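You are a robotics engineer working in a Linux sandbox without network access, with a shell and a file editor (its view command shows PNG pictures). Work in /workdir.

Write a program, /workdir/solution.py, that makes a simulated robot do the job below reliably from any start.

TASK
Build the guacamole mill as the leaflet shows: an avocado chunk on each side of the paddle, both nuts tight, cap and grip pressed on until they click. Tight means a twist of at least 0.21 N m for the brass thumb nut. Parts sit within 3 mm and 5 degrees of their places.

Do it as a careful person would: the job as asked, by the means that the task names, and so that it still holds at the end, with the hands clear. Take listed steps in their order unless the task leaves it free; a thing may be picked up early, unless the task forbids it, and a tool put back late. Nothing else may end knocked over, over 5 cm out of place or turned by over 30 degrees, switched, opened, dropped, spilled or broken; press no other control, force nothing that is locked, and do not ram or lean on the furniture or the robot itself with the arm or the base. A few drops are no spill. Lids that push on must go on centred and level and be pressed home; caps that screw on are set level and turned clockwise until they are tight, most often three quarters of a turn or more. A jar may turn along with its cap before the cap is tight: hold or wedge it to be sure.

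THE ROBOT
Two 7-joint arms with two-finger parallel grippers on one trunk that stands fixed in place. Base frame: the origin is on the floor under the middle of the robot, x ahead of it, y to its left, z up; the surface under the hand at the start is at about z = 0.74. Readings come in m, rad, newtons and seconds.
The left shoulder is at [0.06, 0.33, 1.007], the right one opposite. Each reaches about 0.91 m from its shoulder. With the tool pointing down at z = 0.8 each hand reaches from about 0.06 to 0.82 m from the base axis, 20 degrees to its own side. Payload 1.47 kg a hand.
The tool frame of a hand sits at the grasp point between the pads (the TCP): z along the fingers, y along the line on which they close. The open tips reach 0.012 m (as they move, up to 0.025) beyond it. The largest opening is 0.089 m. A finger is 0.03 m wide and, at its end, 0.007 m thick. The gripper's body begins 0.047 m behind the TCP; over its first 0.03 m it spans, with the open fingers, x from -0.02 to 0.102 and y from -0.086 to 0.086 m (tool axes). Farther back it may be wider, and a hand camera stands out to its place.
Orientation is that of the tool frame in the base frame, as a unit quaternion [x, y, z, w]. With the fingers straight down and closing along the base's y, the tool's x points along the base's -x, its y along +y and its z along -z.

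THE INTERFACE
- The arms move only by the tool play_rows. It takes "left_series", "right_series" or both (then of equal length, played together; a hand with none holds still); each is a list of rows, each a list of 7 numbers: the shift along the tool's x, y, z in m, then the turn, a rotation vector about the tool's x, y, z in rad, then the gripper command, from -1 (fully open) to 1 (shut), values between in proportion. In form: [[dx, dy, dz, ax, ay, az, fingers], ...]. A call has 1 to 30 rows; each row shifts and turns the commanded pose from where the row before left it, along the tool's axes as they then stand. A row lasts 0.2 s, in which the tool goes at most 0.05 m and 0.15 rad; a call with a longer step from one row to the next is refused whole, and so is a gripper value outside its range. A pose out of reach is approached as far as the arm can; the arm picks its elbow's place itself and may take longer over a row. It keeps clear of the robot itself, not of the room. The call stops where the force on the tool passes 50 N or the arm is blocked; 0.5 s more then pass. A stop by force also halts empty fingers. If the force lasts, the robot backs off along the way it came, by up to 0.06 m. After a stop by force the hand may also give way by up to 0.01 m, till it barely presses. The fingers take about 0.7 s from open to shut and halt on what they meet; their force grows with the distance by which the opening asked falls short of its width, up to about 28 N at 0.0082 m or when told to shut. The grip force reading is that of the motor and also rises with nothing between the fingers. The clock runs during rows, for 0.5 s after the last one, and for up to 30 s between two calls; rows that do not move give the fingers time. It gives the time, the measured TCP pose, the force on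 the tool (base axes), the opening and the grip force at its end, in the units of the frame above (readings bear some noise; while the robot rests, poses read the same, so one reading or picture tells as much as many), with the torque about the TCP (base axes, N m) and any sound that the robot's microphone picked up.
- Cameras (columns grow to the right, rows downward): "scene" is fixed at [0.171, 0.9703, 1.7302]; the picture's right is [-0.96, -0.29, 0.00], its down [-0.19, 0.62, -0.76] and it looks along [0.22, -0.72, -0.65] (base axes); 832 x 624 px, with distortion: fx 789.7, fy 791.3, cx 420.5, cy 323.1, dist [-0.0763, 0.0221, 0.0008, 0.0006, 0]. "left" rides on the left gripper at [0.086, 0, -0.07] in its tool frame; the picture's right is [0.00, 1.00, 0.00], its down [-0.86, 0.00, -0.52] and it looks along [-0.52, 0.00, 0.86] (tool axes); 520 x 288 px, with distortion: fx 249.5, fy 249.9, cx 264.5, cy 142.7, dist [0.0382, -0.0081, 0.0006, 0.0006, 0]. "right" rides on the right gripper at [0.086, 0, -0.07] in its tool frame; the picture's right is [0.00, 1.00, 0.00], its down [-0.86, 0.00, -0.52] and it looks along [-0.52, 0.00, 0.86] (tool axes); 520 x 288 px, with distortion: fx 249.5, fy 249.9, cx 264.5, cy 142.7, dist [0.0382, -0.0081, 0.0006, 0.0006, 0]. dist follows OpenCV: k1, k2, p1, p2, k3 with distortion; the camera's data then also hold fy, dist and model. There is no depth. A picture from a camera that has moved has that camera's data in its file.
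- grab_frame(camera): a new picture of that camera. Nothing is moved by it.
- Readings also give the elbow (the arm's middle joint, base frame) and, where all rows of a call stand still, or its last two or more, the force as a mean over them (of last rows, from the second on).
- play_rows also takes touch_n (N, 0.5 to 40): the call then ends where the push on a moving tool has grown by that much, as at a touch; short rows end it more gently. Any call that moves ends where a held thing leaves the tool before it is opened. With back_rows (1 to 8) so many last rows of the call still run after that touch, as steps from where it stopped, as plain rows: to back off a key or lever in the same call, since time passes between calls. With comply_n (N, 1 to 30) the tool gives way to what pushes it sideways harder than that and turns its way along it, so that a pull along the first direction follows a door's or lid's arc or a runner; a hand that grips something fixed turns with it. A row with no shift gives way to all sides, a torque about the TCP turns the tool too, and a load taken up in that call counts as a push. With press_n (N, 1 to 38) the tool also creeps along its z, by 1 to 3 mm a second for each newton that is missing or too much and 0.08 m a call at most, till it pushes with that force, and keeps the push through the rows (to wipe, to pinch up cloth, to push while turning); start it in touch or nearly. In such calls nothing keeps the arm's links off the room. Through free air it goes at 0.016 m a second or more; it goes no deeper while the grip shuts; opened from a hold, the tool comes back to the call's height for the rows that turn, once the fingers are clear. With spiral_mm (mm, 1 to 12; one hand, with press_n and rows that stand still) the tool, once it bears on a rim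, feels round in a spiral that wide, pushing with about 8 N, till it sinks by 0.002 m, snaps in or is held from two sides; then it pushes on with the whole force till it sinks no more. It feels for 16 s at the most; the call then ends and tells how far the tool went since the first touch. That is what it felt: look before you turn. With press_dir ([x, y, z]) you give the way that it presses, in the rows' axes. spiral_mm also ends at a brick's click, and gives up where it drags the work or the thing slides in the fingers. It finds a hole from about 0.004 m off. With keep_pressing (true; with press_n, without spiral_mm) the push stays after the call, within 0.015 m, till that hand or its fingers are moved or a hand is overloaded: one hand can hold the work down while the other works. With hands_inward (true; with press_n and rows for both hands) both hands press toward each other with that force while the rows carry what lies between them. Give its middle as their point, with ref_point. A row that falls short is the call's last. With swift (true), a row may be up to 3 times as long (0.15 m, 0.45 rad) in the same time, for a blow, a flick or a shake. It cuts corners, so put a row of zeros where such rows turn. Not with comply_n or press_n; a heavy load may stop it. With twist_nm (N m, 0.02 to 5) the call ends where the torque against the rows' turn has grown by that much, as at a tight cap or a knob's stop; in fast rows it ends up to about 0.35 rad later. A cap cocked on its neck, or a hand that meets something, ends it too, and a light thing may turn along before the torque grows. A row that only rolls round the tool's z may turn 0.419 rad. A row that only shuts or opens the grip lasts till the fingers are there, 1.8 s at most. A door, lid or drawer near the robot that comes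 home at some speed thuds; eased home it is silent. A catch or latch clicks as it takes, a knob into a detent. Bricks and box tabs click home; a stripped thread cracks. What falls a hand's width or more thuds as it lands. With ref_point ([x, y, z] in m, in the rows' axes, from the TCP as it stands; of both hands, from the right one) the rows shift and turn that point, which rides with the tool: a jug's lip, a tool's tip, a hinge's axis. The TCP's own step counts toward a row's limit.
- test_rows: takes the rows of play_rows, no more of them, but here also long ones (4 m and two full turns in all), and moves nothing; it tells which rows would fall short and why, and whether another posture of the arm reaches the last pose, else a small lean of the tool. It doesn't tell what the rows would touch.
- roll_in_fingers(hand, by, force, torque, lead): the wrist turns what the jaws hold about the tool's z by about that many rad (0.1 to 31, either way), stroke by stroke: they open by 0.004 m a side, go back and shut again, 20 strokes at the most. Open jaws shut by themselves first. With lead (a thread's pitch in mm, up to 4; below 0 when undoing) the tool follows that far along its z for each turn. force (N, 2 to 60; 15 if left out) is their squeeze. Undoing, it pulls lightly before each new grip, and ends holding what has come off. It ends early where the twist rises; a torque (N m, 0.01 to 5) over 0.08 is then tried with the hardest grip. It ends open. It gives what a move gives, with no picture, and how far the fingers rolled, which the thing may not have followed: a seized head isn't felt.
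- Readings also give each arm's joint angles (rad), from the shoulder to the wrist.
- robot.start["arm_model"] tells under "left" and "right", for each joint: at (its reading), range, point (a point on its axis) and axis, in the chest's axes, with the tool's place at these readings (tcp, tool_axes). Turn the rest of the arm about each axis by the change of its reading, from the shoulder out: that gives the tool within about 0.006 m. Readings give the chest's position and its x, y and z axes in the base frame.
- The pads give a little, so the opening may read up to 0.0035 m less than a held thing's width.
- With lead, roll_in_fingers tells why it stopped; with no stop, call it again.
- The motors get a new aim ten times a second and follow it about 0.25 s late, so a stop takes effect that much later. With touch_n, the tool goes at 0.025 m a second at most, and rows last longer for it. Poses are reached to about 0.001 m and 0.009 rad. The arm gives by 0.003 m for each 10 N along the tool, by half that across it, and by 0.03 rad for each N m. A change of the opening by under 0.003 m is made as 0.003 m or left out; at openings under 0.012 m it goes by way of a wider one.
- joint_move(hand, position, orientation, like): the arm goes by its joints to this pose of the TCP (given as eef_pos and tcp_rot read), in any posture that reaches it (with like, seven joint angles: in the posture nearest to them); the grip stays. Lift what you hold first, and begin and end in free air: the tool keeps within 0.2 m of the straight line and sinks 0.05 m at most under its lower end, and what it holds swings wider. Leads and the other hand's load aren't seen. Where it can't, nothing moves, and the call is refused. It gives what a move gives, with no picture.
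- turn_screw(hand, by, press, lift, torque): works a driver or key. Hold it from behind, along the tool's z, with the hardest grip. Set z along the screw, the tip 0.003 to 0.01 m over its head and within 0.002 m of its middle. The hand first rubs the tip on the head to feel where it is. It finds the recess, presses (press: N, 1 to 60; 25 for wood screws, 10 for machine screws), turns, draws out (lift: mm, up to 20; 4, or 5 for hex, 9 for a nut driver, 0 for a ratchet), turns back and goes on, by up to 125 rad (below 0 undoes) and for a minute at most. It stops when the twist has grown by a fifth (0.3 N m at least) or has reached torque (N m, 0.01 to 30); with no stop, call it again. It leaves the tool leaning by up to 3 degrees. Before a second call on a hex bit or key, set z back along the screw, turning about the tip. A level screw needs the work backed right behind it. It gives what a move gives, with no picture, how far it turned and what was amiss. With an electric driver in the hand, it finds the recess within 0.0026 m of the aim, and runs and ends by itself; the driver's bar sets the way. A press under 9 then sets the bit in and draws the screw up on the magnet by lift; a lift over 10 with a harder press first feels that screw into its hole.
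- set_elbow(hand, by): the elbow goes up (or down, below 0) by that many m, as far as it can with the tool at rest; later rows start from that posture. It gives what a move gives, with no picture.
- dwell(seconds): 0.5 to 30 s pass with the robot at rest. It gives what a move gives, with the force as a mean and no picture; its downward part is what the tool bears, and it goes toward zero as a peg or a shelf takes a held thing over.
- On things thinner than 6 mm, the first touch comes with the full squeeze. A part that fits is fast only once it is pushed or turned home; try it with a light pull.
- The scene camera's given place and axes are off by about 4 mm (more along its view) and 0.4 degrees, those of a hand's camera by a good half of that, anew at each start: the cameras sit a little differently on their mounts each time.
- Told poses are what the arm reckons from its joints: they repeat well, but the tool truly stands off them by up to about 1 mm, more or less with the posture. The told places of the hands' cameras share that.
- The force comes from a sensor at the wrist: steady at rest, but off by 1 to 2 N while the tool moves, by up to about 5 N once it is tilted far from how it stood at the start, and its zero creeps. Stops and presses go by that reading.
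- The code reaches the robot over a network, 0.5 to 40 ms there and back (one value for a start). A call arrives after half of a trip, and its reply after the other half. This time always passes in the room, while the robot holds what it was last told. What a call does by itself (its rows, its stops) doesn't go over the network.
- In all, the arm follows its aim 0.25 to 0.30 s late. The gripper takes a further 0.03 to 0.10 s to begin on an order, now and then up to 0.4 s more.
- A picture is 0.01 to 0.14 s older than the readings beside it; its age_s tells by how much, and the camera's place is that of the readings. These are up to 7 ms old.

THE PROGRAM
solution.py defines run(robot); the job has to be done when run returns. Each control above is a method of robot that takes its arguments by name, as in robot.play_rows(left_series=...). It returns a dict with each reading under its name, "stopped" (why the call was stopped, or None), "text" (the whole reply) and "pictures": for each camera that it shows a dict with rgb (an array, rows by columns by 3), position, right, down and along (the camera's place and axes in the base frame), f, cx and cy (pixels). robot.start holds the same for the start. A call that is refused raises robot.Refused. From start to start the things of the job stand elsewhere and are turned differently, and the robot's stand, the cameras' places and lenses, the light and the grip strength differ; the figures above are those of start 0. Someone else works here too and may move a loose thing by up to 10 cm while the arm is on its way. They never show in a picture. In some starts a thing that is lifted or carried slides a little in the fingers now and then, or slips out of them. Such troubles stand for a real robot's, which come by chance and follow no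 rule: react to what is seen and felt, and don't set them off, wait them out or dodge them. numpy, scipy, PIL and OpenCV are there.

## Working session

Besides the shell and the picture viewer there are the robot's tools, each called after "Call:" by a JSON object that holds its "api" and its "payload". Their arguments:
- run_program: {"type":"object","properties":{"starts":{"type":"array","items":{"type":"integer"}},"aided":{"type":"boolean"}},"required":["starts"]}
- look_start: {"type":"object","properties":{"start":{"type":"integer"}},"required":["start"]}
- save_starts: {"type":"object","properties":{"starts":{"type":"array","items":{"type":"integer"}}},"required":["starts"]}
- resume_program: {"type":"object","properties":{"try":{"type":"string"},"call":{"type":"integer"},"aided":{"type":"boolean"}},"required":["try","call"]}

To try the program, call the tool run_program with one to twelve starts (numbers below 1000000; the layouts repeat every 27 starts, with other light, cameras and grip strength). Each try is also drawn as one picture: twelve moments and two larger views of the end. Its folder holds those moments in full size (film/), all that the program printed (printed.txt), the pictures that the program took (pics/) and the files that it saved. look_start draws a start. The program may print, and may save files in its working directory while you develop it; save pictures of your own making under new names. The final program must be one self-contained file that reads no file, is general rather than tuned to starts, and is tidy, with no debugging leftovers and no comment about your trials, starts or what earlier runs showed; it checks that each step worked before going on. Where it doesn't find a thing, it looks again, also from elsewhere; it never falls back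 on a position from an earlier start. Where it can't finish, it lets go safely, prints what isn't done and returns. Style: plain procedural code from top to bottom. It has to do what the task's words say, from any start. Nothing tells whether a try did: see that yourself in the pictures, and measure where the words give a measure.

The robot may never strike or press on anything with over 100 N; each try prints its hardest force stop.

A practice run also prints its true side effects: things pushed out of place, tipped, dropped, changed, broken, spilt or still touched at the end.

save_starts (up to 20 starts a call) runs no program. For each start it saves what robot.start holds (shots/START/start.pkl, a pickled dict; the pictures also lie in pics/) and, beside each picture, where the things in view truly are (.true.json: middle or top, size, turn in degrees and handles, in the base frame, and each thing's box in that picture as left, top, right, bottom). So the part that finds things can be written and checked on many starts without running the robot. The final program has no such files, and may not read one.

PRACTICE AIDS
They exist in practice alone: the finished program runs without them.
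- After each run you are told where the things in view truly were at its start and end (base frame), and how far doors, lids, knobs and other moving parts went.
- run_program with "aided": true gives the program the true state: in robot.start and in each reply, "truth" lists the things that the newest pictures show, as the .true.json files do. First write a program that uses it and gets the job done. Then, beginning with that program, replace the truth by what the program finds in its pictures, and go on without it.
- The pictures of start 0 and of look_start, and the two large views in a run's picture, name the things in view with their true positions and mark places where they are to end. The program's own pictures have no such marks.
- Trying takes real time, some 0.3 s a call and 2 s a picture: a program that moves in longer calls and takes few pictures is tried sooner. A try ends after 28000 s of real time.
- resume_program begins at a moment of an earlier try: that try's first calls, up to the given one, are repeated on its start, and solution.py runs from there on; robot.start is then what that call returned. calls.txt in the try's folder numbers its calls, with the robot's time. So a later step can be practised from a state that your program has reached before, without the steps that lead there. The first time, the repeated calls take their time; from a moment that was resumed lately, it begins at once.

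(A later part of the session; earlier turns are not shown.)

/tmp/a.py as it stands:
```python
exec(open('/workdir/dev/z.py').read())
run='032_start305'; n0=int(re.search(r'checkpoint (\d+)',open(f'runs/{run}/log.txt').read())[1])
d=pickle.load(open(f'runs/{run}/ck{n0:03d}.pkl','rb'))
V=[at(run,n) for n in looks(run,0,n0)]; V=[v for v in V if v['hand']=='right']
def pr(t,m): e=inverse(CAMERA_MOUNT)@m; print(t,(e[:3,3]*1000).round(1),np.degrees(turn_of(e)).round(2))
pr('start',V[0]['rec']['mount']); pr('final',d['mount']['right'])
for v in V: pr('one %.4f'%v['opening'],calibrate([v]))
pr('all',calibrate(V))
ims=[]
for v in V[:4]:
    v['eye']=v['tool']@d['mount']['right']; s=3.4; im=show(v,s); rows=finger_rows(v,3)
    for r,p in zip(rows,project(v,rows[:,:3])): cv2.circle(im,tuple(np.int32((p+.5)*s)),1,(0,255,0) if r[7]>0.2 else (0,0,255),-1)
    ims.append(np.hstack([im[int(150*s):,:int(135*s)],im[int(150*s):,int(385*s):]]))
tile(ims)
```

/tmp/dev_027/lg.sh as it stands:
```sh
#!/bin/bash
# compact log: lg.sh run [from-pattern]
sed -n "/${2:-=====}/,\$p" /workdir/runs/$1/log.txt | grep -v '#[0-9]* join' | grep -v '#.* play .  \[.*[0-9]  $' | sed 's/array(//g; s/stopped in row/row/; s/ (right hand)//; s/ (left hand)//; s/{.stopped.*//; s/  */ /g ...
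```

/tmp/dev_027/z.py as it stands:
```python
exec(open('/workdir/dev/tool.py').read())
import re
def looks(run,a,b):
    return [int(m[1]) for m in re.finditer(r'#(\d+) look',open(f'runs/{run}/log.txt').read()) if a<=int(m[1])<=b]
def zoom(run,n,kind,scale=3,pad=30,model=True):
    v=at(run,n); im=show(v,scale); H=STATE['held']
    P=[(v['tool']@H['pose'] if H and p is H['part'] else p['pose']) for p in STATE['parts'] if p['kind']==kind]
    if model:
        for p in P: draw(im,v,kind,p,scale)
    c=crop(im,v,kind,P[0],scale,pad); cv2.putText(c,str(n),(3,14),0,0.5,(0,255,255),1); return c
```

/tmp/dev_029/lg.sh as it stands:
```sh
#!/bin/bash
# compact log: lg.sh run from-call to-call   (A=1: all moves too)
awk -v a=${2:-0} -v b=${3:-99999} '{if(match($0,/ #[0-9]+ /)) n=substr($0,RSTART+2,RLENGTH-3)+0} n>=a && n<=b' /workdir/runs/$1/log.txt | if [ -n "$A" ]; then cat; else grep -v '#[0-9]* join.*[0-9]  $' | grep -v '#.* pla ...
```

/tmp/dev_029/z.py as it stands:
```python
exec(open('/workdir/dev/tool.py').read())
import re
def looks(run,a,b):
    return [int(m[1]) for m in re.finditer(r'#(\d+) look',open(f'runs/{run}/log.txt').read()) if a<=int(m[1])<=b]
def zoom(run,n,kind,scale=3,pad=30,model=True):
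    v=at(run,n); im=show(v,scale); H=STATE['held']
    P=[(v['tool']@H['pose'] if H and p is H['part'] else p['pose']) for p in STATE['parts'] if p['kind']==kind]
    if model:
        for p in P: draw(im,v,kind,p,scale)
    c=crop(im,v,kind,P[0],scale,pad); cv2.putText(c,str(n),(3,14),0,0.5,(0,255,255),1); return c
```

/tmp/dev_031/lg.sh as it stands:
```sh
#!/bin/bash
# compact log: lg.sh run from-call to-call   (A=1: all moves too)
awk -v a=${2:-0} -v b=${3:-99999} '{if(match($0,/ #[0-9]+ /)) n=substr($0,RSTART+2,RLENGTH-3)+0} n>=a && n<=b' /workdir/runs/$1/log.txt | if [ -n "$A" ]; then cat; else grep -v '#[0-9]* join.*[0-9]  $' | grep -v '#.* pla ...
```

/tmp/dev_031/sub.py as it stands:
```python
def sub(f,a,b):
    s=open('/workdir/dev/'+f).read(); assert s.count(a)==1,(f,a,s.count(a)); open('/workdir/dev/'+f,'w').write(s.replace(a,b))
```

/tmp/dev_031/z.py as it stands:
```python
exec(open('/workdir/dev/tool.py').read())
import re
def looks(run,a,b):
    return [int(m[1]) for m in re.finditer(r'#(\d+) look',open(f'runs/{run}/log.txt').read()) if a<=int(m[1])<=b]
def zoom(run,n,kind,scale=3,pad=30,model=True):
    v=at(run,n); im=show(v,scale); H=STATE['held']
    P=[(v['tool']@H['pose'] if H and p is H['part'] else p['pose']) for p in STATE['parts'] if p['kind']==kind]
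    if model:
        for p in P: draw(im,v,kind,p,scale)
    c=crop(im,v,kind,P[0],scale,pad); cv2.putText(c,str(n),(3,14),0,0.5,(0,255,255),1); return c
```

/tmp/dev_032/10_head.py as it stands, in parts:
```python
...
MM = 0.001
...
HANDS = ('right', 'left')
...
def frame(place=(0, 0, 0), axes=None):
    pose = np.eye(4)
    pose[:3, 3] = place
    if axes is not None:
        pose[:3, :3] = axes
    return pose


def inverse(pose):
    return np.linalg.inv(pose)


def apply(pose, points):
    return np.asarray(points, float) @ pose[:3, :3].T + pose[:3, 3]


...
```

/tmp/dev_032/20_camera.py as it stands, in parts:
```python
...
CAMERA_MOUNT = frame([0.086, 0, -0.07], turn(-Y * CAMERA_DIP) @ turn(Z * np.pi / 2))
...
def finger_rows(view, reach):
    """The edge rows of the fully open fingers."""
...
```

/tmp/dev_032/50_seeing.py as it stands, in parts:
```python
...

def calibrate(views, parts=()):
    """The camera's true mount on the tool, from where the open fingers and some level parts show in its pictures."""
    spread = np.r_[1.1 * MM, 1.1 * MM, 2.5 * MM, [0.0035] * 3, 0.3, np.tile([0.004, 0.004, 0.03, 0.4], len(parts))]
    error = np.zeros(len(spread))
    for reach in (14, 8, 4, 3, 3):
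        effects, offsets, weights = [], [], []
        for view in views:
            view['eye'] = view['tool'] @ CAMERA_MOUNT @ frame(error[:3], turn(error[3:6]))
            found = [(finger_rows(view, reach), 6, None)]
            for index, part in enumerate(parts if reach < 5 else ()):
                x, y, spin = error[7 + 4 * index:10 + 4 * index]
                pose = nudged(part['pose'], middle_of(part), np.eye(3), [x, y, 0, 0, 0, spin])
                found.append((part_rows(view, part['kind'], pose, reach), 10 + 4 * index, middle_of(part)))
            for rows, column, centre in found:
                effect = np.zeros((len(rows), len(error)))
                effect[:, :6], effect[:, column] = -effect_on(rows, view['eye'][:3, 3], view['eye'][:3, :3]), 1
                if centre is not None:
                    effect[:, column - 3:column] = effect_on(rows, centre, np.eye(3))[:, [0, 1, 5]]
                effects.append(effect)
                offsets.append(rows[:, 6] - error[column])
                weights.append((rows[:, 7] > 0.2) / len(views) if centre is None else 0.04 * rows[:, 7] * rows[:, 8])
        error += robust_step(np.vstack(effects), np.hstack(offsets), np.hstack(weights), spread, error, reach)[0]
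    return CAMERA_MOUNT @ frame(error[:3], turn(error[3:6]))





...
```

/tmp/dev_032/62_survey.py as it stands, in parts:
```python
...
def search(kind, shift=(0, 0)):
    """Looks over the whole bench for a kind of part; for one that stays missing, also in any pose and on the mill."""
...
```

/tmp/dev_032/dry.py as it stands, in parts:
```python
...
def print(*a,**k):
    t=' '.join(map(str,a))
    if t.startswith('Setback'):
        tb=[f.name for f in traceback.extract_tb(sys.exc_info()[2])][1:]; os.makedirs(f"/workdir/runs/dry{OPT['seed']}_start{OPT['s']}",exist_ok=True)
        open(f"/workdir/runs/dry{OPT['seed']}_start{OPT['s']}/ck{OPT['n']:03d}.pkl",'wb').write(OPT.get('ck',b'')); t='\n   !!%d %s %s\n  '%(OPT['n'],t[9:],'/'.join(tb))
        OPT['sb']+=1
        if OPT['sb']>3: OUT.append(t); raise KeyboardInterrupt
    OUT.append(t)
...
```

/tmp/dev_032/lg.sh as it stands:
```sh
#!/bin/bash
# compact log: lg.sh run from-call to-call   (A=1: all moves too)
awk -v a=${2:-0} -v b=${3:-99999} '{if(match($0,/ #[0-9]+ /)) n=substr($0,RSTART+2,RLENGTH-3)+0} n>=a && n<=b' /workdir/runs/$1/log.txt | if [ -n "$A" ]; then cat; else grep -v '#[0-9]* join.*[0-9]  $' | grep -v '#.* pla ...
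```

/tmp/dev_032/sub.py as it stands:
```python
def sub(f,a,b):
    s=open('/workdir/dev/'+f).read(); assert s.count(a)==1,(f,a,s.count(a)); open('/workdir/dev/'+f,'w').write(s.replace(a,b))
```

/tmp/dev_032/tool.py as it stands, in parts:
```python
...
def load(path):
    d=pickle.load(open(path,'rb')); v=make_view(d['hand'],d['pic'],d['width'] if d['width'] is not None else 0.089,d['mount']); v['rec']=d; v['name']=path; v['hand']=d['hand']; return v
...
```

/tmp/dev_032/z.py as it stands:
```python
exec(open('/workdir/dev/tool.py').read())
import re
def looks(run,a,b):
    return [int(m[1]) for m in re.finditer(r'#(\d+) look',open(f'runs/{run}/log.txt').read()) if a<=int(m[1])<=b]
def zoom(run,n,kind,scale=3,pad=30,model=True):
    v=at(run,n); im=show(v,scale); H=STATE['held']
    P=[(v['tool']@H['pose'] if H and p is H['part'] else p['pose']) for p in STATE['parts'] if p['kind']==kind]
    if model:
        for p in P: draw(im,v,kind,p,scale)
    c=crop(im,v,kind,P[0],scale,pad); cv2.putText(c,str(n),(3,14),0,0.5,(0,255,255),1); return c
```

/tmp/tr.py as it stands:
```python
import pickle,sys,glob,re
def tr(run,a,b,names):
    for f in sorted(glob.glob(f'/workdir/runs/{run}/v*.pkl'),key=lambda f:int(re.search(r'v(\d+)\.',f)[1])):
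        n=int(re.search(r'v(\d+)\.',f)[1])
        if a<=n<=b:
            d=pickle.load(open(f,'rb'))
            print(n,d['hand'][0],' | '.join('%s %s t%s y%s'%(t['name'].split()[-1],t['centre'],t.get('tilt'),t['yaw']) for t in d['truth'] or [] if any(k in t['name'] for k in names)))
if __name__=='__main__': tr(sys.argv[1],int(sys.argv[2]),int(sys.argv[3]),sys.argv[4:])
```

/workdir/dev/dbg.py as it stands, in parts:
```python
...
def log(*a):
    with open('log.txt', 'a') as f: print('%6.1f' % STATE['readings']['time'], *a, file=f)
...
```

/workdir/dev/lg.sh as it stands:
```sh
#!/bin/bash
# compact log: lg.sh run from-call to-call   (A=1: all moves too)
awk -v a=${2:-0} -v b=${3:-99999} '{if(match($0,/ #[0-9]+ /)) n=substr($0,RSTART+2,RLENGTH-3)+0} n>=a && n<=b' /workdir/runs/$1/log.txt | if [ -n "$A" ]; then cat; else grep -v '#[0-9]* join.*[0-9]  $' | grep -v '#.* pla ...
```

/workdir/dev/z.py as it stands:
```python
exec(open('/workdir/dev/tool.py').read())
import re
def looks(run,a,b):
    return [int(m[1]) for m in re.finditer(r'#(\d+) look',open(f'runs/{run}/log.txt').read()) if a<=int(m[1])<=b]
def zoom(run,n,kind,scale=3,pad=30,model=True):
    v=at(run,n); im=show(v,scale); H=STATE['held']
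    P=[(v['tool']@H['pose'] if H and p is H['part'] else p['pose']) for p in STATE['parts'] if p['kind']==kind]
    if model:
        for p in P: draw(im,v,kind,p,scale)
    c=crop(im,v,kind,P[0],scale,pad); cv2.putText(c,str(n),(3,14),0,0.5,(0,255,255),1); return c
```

View /workdir/m.png

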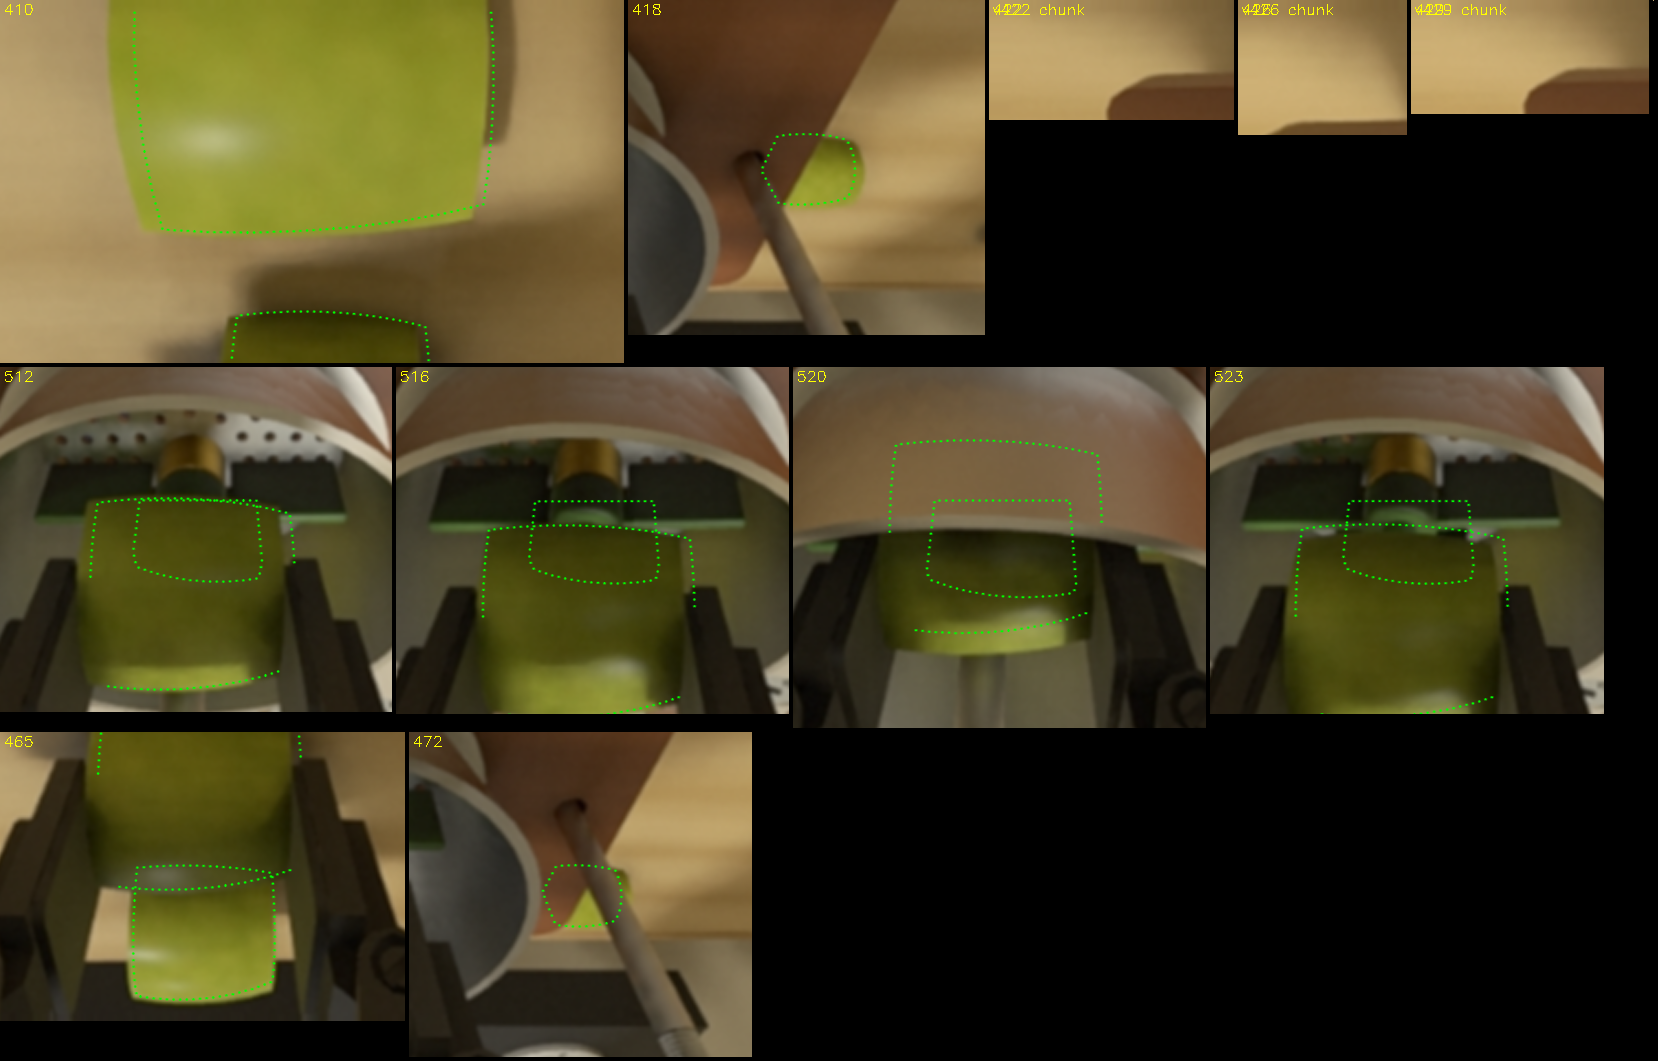

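```bash
cd /workdir; sed -i "s#V=\[at(run,n) for n in looks(run,0,n0)\]#V=[load(f'runs/{run}/v{n:03d}.pkl') for n in looks(run,0,n0)]#" /tmp/a.py; python3 /tmp/a.py
```

```text
start [ 2.4 -0.8 -2. ] [0.09 0.72 0.58]
final [ 2.9 -1.5 -1.2] [-0.42  0.48  0.31]
one 0.0887 [ 3.  -0.6 -1.1] [0.19 0.6  0.65]
one 0.0887 [ 2.2 -0.4 -2.5] [0.26 0.6  0.24]
one 0.0887 [ 2.5 -0.7 -1.9] [0.17 0.64 0.59]
one 0.0887 [ 2.8 -1.7 -1.5] [-0.13  0.51  0.38]
one 0.0887 [ 2.9 -0.6 -1.2] [0.18 0.63 0.6 ]
all [ 2.7 -0.5 -1.5] [0.18 0.56 0.31]
```

View /workdir/m.png

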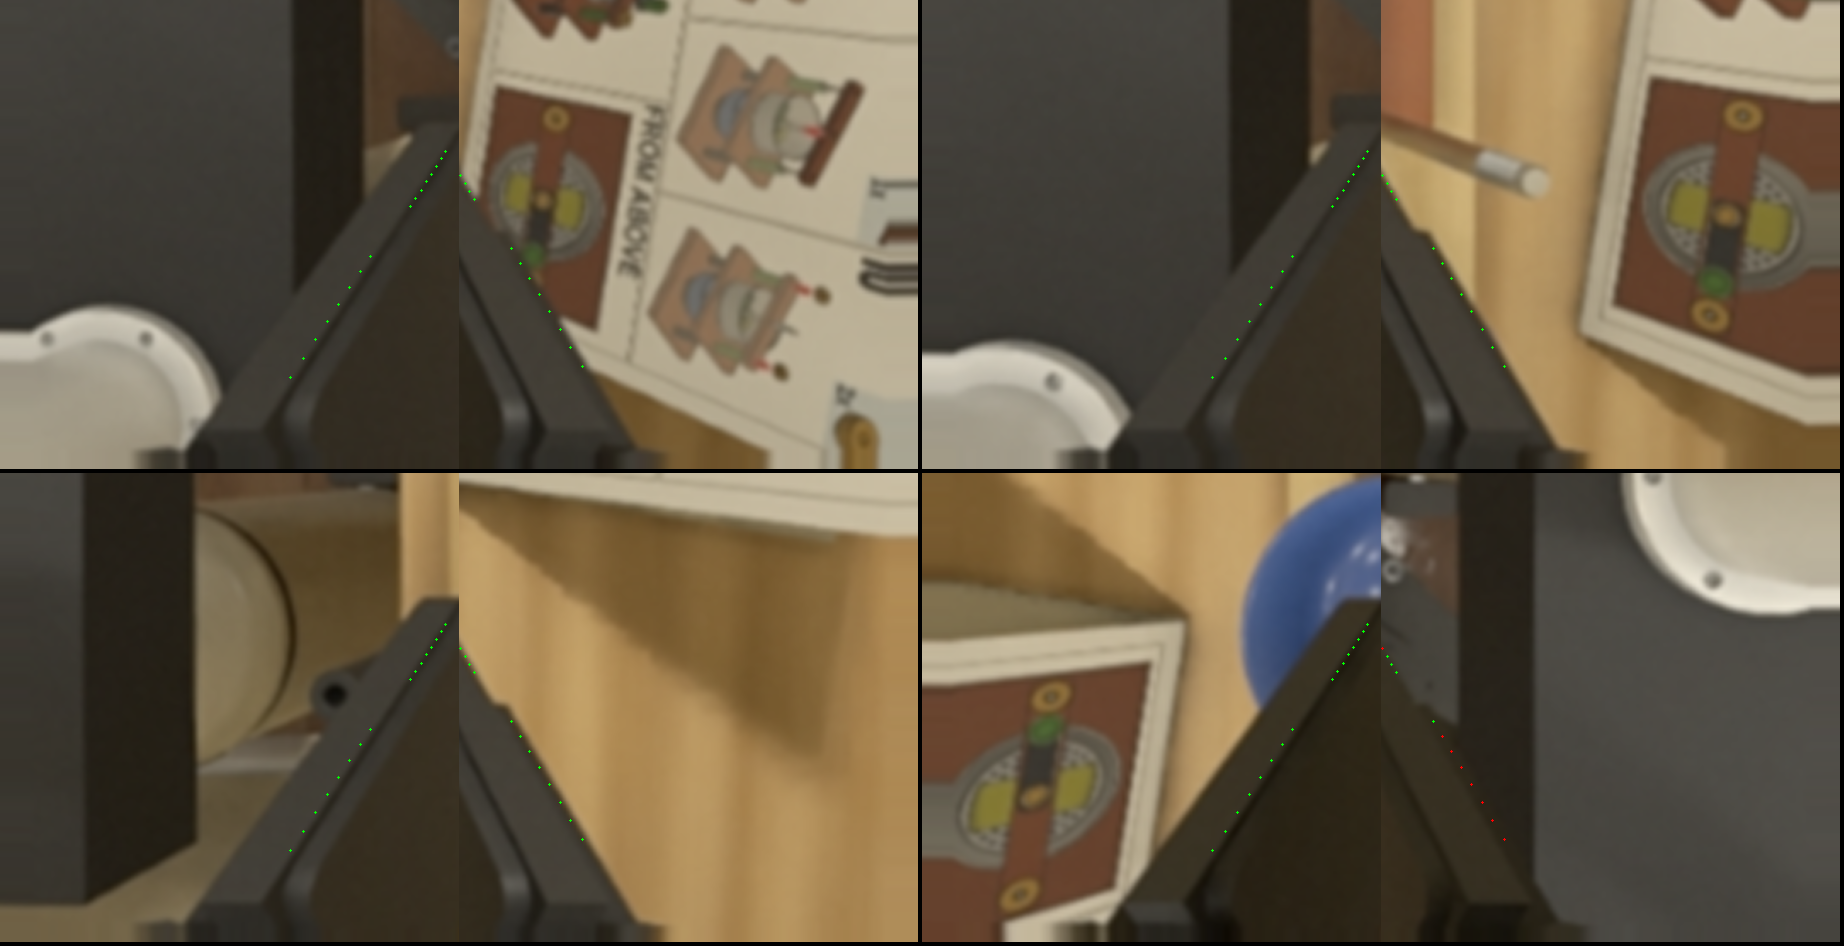

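```bash
cd /workdir; cat > /tmp/e.py <<'E'
exec(open('/workdir/dev/sub.py').read())
sub('50_seeing.py','''def calibrate(views, parts=()):''','''def rough_mount_shift(views):
    """Of many shifts of the camera on its mount, the one at which the outline of the open fingers shows best."""
    def contrast(shift):
        moved = [{**view, 'eye': view['tool'] @ CAMERA_MOUNT @ frame(shift)} for view in views]
        return np.mean([np.sqrt(finger_rows(view, 3)[:, 7]) for view in moved])

    return max((MM * np.array([x, y, z]) for x in range(-8, 9, 2) for y in range(-6, 7, 2) for z in range(-8, 9, 4)), key=contrast)


def calibrate(views, parts=()):''')
sub('50_seeing.py','''    error = np.zeros(len(spread))
    for reach in (14, 8, 4, 3, 3):''','''    error = np.r_[rough_mount_shift(views), np.zeros(len(spread) - 3)]
    for reach in (6, 5, 4, 3, 3):''')
E
python3 /tmp/e.py; cat > /tmp/a.py <<'E'
exec(open('/workdir/dev/z.py').read())
import glob,time
old={}; exec(open('/tmp/dev_032/50_seeing.py').read().split('def calibrate')[1].split('def clear_pixels')[0].join(['def calibrate_old','']),globals())
def at_tcp(m): return apply(inverse(m),[[0,0,0.01]])[0]*1000
files=sorted(glob.glob('runs/03[012]_*/log.txt')+glob.glob('runs/029_*/log.txt'))
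for f in files[int(sys.argv[1])::2]:
    run=f.split('/')[1]; m=re.search(r'checkpoint (\d+)',open(f).read()); s=run
    if not m: continue
    W=[load(f'runs/{run}/v{n:03d}.pkl') for n in looks(run,0,int(m[1]))]
    for h in HANDS:
        V=[v for v in W if v['hand']==h][:5]
        if not V: continue
        t=time.time(); a=calibrate(V); t=time.time()-t; b=calibrate_old(V); e=inverse(CAMERA_MOUNT)@a
        one=[np.linalg.norm((at_tcp(calibrate([v]))-at_tcp(a))[:2]) for v in V[:2]]
        rows=np.vstack([finger_rows({**v,'eye':v['tool']@a},3) for v in V])
        s+=' | %s %s diff %.1f one %.1f good %.2f'%(h[0],(e[:3,3]*1000).round(1),np.linalg.norm((at_tcp(a)-at_tcp(b))[:2]),max(one),np.mean((rows[:,7]>0.2)&(np.abs(rows[:,6])<1)))
    print(s,'%.1fs'%t,flush=True)
E
export OMP_NUM_THREADS=1; python3 /tmp/a.py 0 > /tmp/a.out & python3 /tmp/a.py 1 > /tmp/b.out; wait; sort /tmp/a.out /tmp/b.out
```

```text
029_start56 | r [-0.1 -0.9 -0.2] diff 0.0 one 2.6 good 0.76 | l [-0.8  1.6 -1.6] diff 0.0 one 3.4 good 0.81 4.2s
029_start58 | r [-0.6  0.7  1.8] diff 0.0 one 2.9 good 0.81 | l [-0.7  1.7 -1.9] diff 0.0 one 4.6 good 0.64 2.1s
029_start62 | r [-0.4  1.3 -2.9] diff 0.0 one 0.0 good 0.78 | l [-0.5  0.3  3.4] diff 0.0 one 1.8 good 0.66 2.1s
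029_start67 | r [ 0.3 -0.3 -1.5] diff 0.0 one 2.8 good 0.78 | l [ 0.  -0.6 -3. ] diff 0.0 one 3.6 good 0.69 2.1s
029_start69 | r [-0.6  0.1  0.7] diff 0.0 one 3.4 good 0.82 | l [-0.5  1.2  3.6] diff 0.0 one 0.0 good 0.81 3.9s
029_start71 | r [-1.8 -1.5 -0.4] diff 0.0 one 0.1 good 0.78 | l [ 0.5 -0.3  3. ] diff 0.0 one 0.1 good 0.81 2.0s
029_start74 | r [-0.5  0.9 -3. ] diff 0.0 one 3.6 good 0.78 | l [0.9 1.3 1.2] diff 0.0 one 3.2 good 0.74 2.0s
029_start75 | r [-0.2  0.9 -0.7] diff 0.0 one 3.5 good 0.74 | l [-1.3  1.9  1.9] diff 0.0 one 3.5 good 0.74 1.7s
029_start76 | r [ 1.6 -0.6 -0.7] diff 0.0 one 3.3 good 0.79 | l [-0.7 -0.7  1.8] diff 0.0 one 0.2 good 0.74 1.7s
029_start77 | r [ 0.8 -0.1  4.8] diff 0.0 one 3.4 good 0.80 | l [-0.3  0.9  2.5] diff 0.0 one 3.6 good 0.76 2.0s
029_start78 | r [-0.4  1.1 -1.1] diff 0.0 one 2.8 good 0.70 | l [-1.7  1.5 -0.6] diff 0.0 one 1.8 good 0.65 2.1s
029_start79 | r [-0.4 -0.2 -2.1] diff 0.0 one 0.1 good 0.84 | l [-1.1  0.7 -5.2] diff 0.0 one 0.9 good 0.77 1.8s
030_start217 | r [-0.3 -3.5  6.7] diff 0.0 one 3.6 good 0.73 | l [0.3 0.2 3.3] diff 0.0 one 3.0 good 0.76 1.8s
030_start220 | r [ 0.7  1.3 -3.6] diff 0.0 one 3.2 good 0.81 | l [-0.4  0.9  0. ] diff 0.0 one 4.3 good 0.69 2.1s
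030_start222 | r [-0.6 -1.5  3.7] diff 0.0 one 0.1 good 0.85 | l [-0.9  0.7 -6. ] diff 0.0 one 0.1 good 0.72 2.0s
030_start223 | r [1.  0.7 5.5] diff 0.0 one 0.3 good 0.82 | l [-0.3 -5.2  5.8] diff 0.0 one 0.5 good 0.69 2.0s
030_start225 | r [-0.5  0.8 -1.1] diff 0.0 one 0.2 good 0.74 | l [-0.1  1.2 -0.6] diff 0.0 one 2.8 good 0.61 2.0s
030_start226 | r [-0.8 -0.4  5. ] diff 0.0 one 0.1 good 0.85 | l [-1.9 -0.8 -7. ] diff 0.0 one 5.0 good 0.81 1.9s
030_start229 | r [-1.8 -0.1  0. ] diff 0.0 one 4.0 good 0.78 | l [0.3 0.5 1.3] diff 0.0 one 3.3 good 0.70 2.0s
030_start232 | r [ 0.9  0.6 -3.8] diff 0.0 one 0.1 good 0.76 | l [0.5 0.1 3.5] diff 0.0 one 2.5 good 0.68 2.0s
030_start235 | r [ 0.7 -0.3 -1. ] diff 0.0 one 3.1 good 0.78 | l [ 1.9 -0.1 -5.6] diff 0.0 one 0.5 good 0.77 2.0s
030_start237 | r [ 1.1  1.1 -3.1] diff 0.0 one 2.7 good 0.76 | l [-0.5 -1.3  3.8] diff 0.0 one 5.2 good 0.66 2.0s
030_start238 | r [-0.3 -1.2 -4.9] diff 0.0 one 0.1 good 0.80 | l [-0.1 -1.7 -1.6] diff 0.0 one 3.4 good 0.76 1.8s
030_start240 | r [ 1.4  1.  -3.8] diff 0.0 one 3.1 good 0.73 | l [ 0.4 -0.1  5.6] diff 0.0 one 3.3 good 0.65 2.0s
031_start271 | r [-0.4 -2.3  0.2] diff 0.0 one 0.1 good 0.76 | l [-0.1  0.4  0.8] diff 0.0 one 2.9 good 0.88 1.7s
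031_start272 | r [2.1 0.4 0.6] diff 0.0 one 3.2 good 0.76 | l [-0.2 -0.   3.5] diff 0.0 one 3.6 good 0.68 1.7s
031_start274 | r [-0.9 -2.   3.1] diff 0.0 one 4.6 good 0.79 | l [-0.8  2.1 -1.2] diff 0.0 one 3.5 good 0.72 2.1s
031_start276 | r [ 0.7  1.7 -0.5] diff 0.0 one 0.1 good 0.85 | l [-0.6 -1.5  3.4] diff 0.0 one 3.7 good 0.66 2.0s
031_start277 | r [-0.3  0.4 -2.8] diff 0.0 one 0.1 good 0.82 | l [ 1.7  1.1 -0.9] diff 0.0 one 3.4 good 0.80 2.0s
031_start278 | r [ 0.2  2.4 -3.8] diff 0.0 one 0.1 good 0.80 | l [ 1.2 -0.3  1.1] diff 0.0 one 3.4 good 0.76 2.1s
031_start279 | r [ 1.3  0.2 -0.5] diff 0.0 one 0.1 good 0.84 | l [ 0.1 -0.2 -1.4] diff 0.0 one 3.3 good 0.87 2.0s
031_start280 | r [ 0.2 -1.1 -2.9] diff 0.0 one 0.1 good 0.85 | l [-0.8 -0.2  1. ] diff 0.0 one 3.6 good 0.78 2.0s
031_start283 | r [ 0.8  1.  -2.5] diff 0.0 one 2.8 good 0.79 | l [ 0.3 -0.8 -1.1] diff 0.0 one 3.4 good 0.74 2.0s
031_start285 | r [ 1.3 -0.5  1.9] diff 0.0 one 3.8 good 0.80 | l [ 1.3 -0.1 -5.8] diff 0.0 one 0.3 good 0.74 2.0s
031_start286 | r [-0.4  2.4  2.4] diff 0.0 one 2.8 good 0.77 | l [ 0.2 -1.4 -4.8] diff 0.0 one 3.1 good 0.75 1.9s
031_start287 | r [ 0.9  0.8 -0.8] diff 0.0 one 0.1 good 0.82 | l [-1.  -0.3  1.6] diff 0.0 one 0.0 good 0.86 2.0s
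032_start289 | r [-0.8 -0.3  1. ] diff 0.0 one 3.2 good 0.81 | l [-0.6  0.9 -1.4] diff 0.0 one 1.9 good 0.83 1.9s
032_start290 | r [0.6 0.3 0.4] diff 0.0 one 3.4 good 0.78 | l [-0.8 -1.2  1.3] diff 0.0 one 4.0 good 0.76 2.0s
032_start291 | r [0.5 1.4 1.3] diff 0.0 one 3.2 good 0.73 | l [ 0.9  1.1 -0.7] diff 0.0 one 2.4 good 0.72 1.9s
032_start292 | r [-1.4  0.2  2.8] diff 0.0 one 0.1 good 0.80 | l [-1.3 -0.1  3.2] diff 0.0 one 4.8 good 0.74 2.0s
032_start293 | r [-0.6  1.5 -2. ] diff 0.0 one 0.1 good 0.83 | l [-1.2  0.9 -4.3] diff 0.0 one 2.6 good 0.78 2.0s
032_start294 | r [ 0.2 -0.3  3.2] diff 0.0 one 3.0 good 0.71 | l [ 2.2 -0.5  1.4] diff 0.0 one 3.2 good 0.71 2.0s
032_start295 | r [-1.7 -0.5  0.7] diff 0.0 one 0.4 good 0.81 | l [-0.7 -1.6 -1.9] diff 0.0 one 0.0 good 0.79 2.1s
032_start300 | r [-0.6  0.4 -1.7] diff 0.0 one 0.1 good 0.82 | l [2.1 2.4 1. ] diff 0.0 one 3.2 good 0.72 2.0s
032_start302 | r [-0.3  0.6  4.8] diff 0.0 one 3.0 good 0.82 | l [-1.1  0.4  2.5] diff 0.0 one 3.7 good 0.69 2.0s
032_start305 | r [4.9 0.8 3.3] diff 2.5 one 2.9 good 0.70 | l [-0.6 -0.1 -0.5] diff 0.0 one 3.8 good 0.74 2.0s
032_start312 | r [1.6 1.2 1.3] diff 0.0 one 3.1 good 0.81 | l [-0.1  1.1  0.7] diff 0.0 one 0.1 good 0.75 2.0s
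032_start314 | r [ 1.6 -0.5 -5. ] diff 0.0 one 0.1 good 0.80 | l [-0.2  1.7  1.2] diff 0.0 one 3.8 good 0.79 1.9s
```

```bash
cd /workdir; W=175 dev/lg.sh 032_start302 600 680 | grep -v route | grep -v "measure \(deck\|bridge\)" | grep -v "touch_n': 8" | head -50; python3 /tmp/tr.py 032_start302 600 680 nut | cut -c1-200
```

```text
1251.9 close look nut [(0.73, [ 0.271 , -0.491 , 0.7505]), 37)]
1256.4 close look nut [(0.74, [ 0.2686, -0.4909, 0.7492]), 25)]
1256.4 to beat 0.72
1256.4 way round nut [ 0.2686 -0.4909 0.7492] 25 [ 0.1396 -0.406 0.9032] -54 None
1262.1 close look nut [(0.72, [ 0.2711, -0.4918, 0.75 ]), 29)]
1266.5 close look nut [(0.75, [ 0.2692, -0.4908, 0.7496]), 27)]
1266.5 to beat 0.68
1266.5 askew []
1266.5 way round nut [ 0.2692 -0.4908 0.7496] 27 [ 0.035 -0.4493 0.8927] -91 None
1266.5 aside nut right 3.77 0.051000000000000004
1274.0 hover nut 0.95 [-0.0007 0.0001 -0.0002] 27
1277.0 #613 play r {'touch_n': 4} [ 0.2747 -0.4953 0.7927] F [0.2, -0.6, 0.7] T [0.05, 0.04, -0.02] w 0.0512 0.0 
1279.0 #614 play r {'touch_n': 4} [ 0.275 -0.495 0.7724] F [0.0, -0.5, 0.6] T [0.03, 0.02, -0.03] w 0.0512 0.0 
1280.1 in hand 0.89 [ 0.0001 0. -0.0001] [-0. -0.1 0. ] [0.61]
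1295.7 in hand 0.8 [ 0.0001 -0. -0. ] [-0. -0. 0.] [ 0.54 0.47 -0.05 -0.01 0.52]
1301.2 #627 play r {'touch_n': 4} [ 0.6541 -0.4327 0.7695] F [0.0, -0.5, 0.9] T [0.06, 0.01, -0.04] w 0.0295 27.6 row 7: TOUCH 
1301.2 height -0.0004 [-0.0006 -0.0002] True
1304.8 ===== nut checkpoint 630
1308.2 close look nut [(0.88, [ 0.6458, -0.4308, 0.747 ]), 0)]
1311.2 close look nut [(0.85, [ 0.646 , -0.4304, 0.7465]), 0)]
1311.2 to beat 0.71
1311.2 way round nut [ 0.646 -0.4304 0.7465] 0 [-0.0001 -0.0001 1. ] 2 None
1311.2 plan right 2.06 0.051000000000000004 tool lean 0
1314.9 hover nut 0.84 [0.0002 0.0003 0.0002] 0
1317.9 #639 play r {'touch_n': 4} [ 0.6461 -0.4307 0.7865] F [0.0, -0.5, 0.8] T [0.06, 0.01, -0.01] w 0.0508 0.2 
1319.8 #640 play r {'touch_n': 4} [ 0.6467 -0.431 0.7668] F [-0.3, -0.4, 0.5] T [0.05, -0.02, -0.02] w 0.0508 0.1 
1321.5 in hand 0.71 [-0. -0.0001 -0.0008] [ 0.1 0.1 -0. ] [0.54]
1324.5 #644 play r [ 0.647 -0.4307 0.8267] F [-0.1, -0.1, 0.5] T [0.08, 0.01, -0.02] w 0.0 4.3 row 4: the held thing left the tool 
1324.5 SETBACK the right hand was row 4: the held thing left the tool; the commanded pose is now the measured one 
1333.0 search round nut [(0.82, [ 0.6371, -0.3867, 0.7468]), 180, None)]
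1333.0 ===== nut checkpoint 652
1339.5 close look nut [(0.85, [ 0.6367, -0.387 , 0.7469]), 0)]
1343.6 close look nut [(0.85, [ 0.6371, -0.3868, 0.7467]), 180)]
1343.6 to beat 0.82
1343.6 way round nut [ 0.6371 -0.3868 0.7467] 180 [-0.0001 0.0001 -1. ] -57 None
1348.5 close look nut [(0.86, [ 0.637 , -0.3872, 0.7469]), 0)]
1352.3 close look nut [(0.86, [ 0.6373, -0.3868, 0.7467]), 180)]
1352.3 to beat 0.75
1352.3 way round nut [ 0.6373 -0.3868 0.7467] 180 [ 0.001 0.0001 -1. ] 6 None
1352.3 SETBACK there is no way to move the nut aside 
1352.3 ===== nut checkpoint 666
1357.6 close look nut [(0.85, [ 0.6368, -0.3872, 0.7469]), 0)]
1361.4 close look nut [(0.84, [ 0.6373, -0.387 , 0.7467]), 180)]
1361.4 to beat 0.77
1361.4 way round nut [ 0.6373 -0.387 0.7467] 180 [ 0.0007 0. -1. ] 7 None
1366.7 close look nut [(0.86, [ 0.6367, -0.3871, 0.7469]), 0)]
1370.8 close look nut [(0.84, [ 0.6372, -0.3868, 0.7466]), 180)]
1370.8 to beat 0.79
1370.8 way round nut [ 0.6372 -0.3868 0.7466] 180 [ 0.002 0.0001 -1. ] 5 None
1370.8 SETBACK there is no way to move the nut aside 
602 r nut [0.465, 0.043, 0.942] t0 y-42.0 | nut [0.269, -0.491, 0.749] t28 y-101.0
604 r nut [0.465, 0.043, 0.942] t0 y-42.0 | nut [0.269, -0.491, 0.749] t28 y-101.0
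606 r nut [0.465, 0.043, 0.942] t0 y-42.0 | nut [0.269, -0.491, 0.749] t28 y-101.0
608 r nut [0.465, 0.043, 0.942] t0 y-42.0 | nut [0.269, -0.491, 0.749] t28 y-101.0
611 r nut [0.465, 0.043, 0.942] t0 y-42.0 | nut [0.269, -0.491, 0.749] t28 y-101.0
616 r nut [0.465, 0.043, 0.942] t0 y-42.0 | nut [0.269, -0.492, 0.749] t27 y-101.0
625 r nut [0.465, 0.043, 0.942] t0 y-42.0 | nut [0.646, -0.43, 0.808] t1 y-174.0
632 r nut [0.465, 0.043, 0.942] t0 y-42.0 | nut [0.646, -0.43, 0.747] t0 y-174.0
634 r nut [0.465, 0.043, 0.942] t0 y-42.0 | nut [0.646, -0.43, 0.747] t0 y-174.0
637 r nut [0.465, 0.043, 0.942] t0 y-42.0 | nut [0.646, -0.43, 0.747] t0 y-174.0
642 r nut [0.465, 0.043, 0.942] t0 y-42.0 | nut [0.646, -0.431, 0.747] t1 y-174.0
645 r nut [0.465, 0.043, 0.942] t0 y-42.0 | nut [0.637, -0.387, 0.747] t180 y-166.0
646 l nut [0.465, 0.043, 0.942] t0 y-42.0 | nut [0.637, -0.387, 0.747] t180 y-166.0
648 r nut [0.465, 0.043, 0.942] t0 y-42.0 | nut [0.637, -0.387, 0.747] t180 y-166.0
650 r nut [0.465, 0.043, 0.942] t0 y-42.0 | nut [0.637, -0.387, 0.747] t180 y-166.0
652 r nut [0.465, 0.043, 0.942] t0 y-42.0 | nut [0.637, -0.387, 0.747] t180 y-166.0
655 r nut [0.465, 0.043, 0.942] t0 y-42.0 | nut [0.637, -0.387, 0.747] t180 y-166.0
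658 r nut [0.465, 0.043, 0.942] t0 y-42.0 | nut [0.637, -0.387, 0.747] t180 y-166.0
661 r nut [0.465, 0.043, 0.942] t0 y-42.0 | nut [0.637, -0.387, 0.747] t180 y-166.0
664 r nut [0.465, 0.043, 0.942] t0 y-42.0 | nut [0.637, -0.387, 0.747] t180 y-166.0
665 r nut [0.465, 0.043, 0.942] t0 y-42.0 | nut [0.637, -0.387, 0.747] t180 y-166.0
666 l nut [0.465, 0.043, 0.942] t0 y-42.0 | nut [0.637, -0.387, 0.747] t180 y-166.0
669 r nut [0.465, 0.043, 0.942] t0 y-42.0 | nut [0.637, -0.387, 0.747] t180 y-166.0
672 r nut [0.465, 0.043, 0.942] t0 y-42.0 | nut [0.637, -0.387, 0.747] t180 y-166.0
675 r nut [0.465, 0.043, 0.942] t0 y-42.0 | nut [0.637, -0.387, 0.747] t180 y-166.0
678 r nut [0.465, 0.043, 0.942] t0 y-42.0 | nut [0.637, -0.387, 0.747] t180 y-166.0
679 r nut [0.465, 0.043, 0.942] t0 y-42.0 | nut [0.637, -0.387, 0.747] t180 y-166.0
680 l nut [0.465, 0.043, 0.942] t0 y-42.0 | nut [0.637, -0.387, 0.747] t180 y-166.0
```

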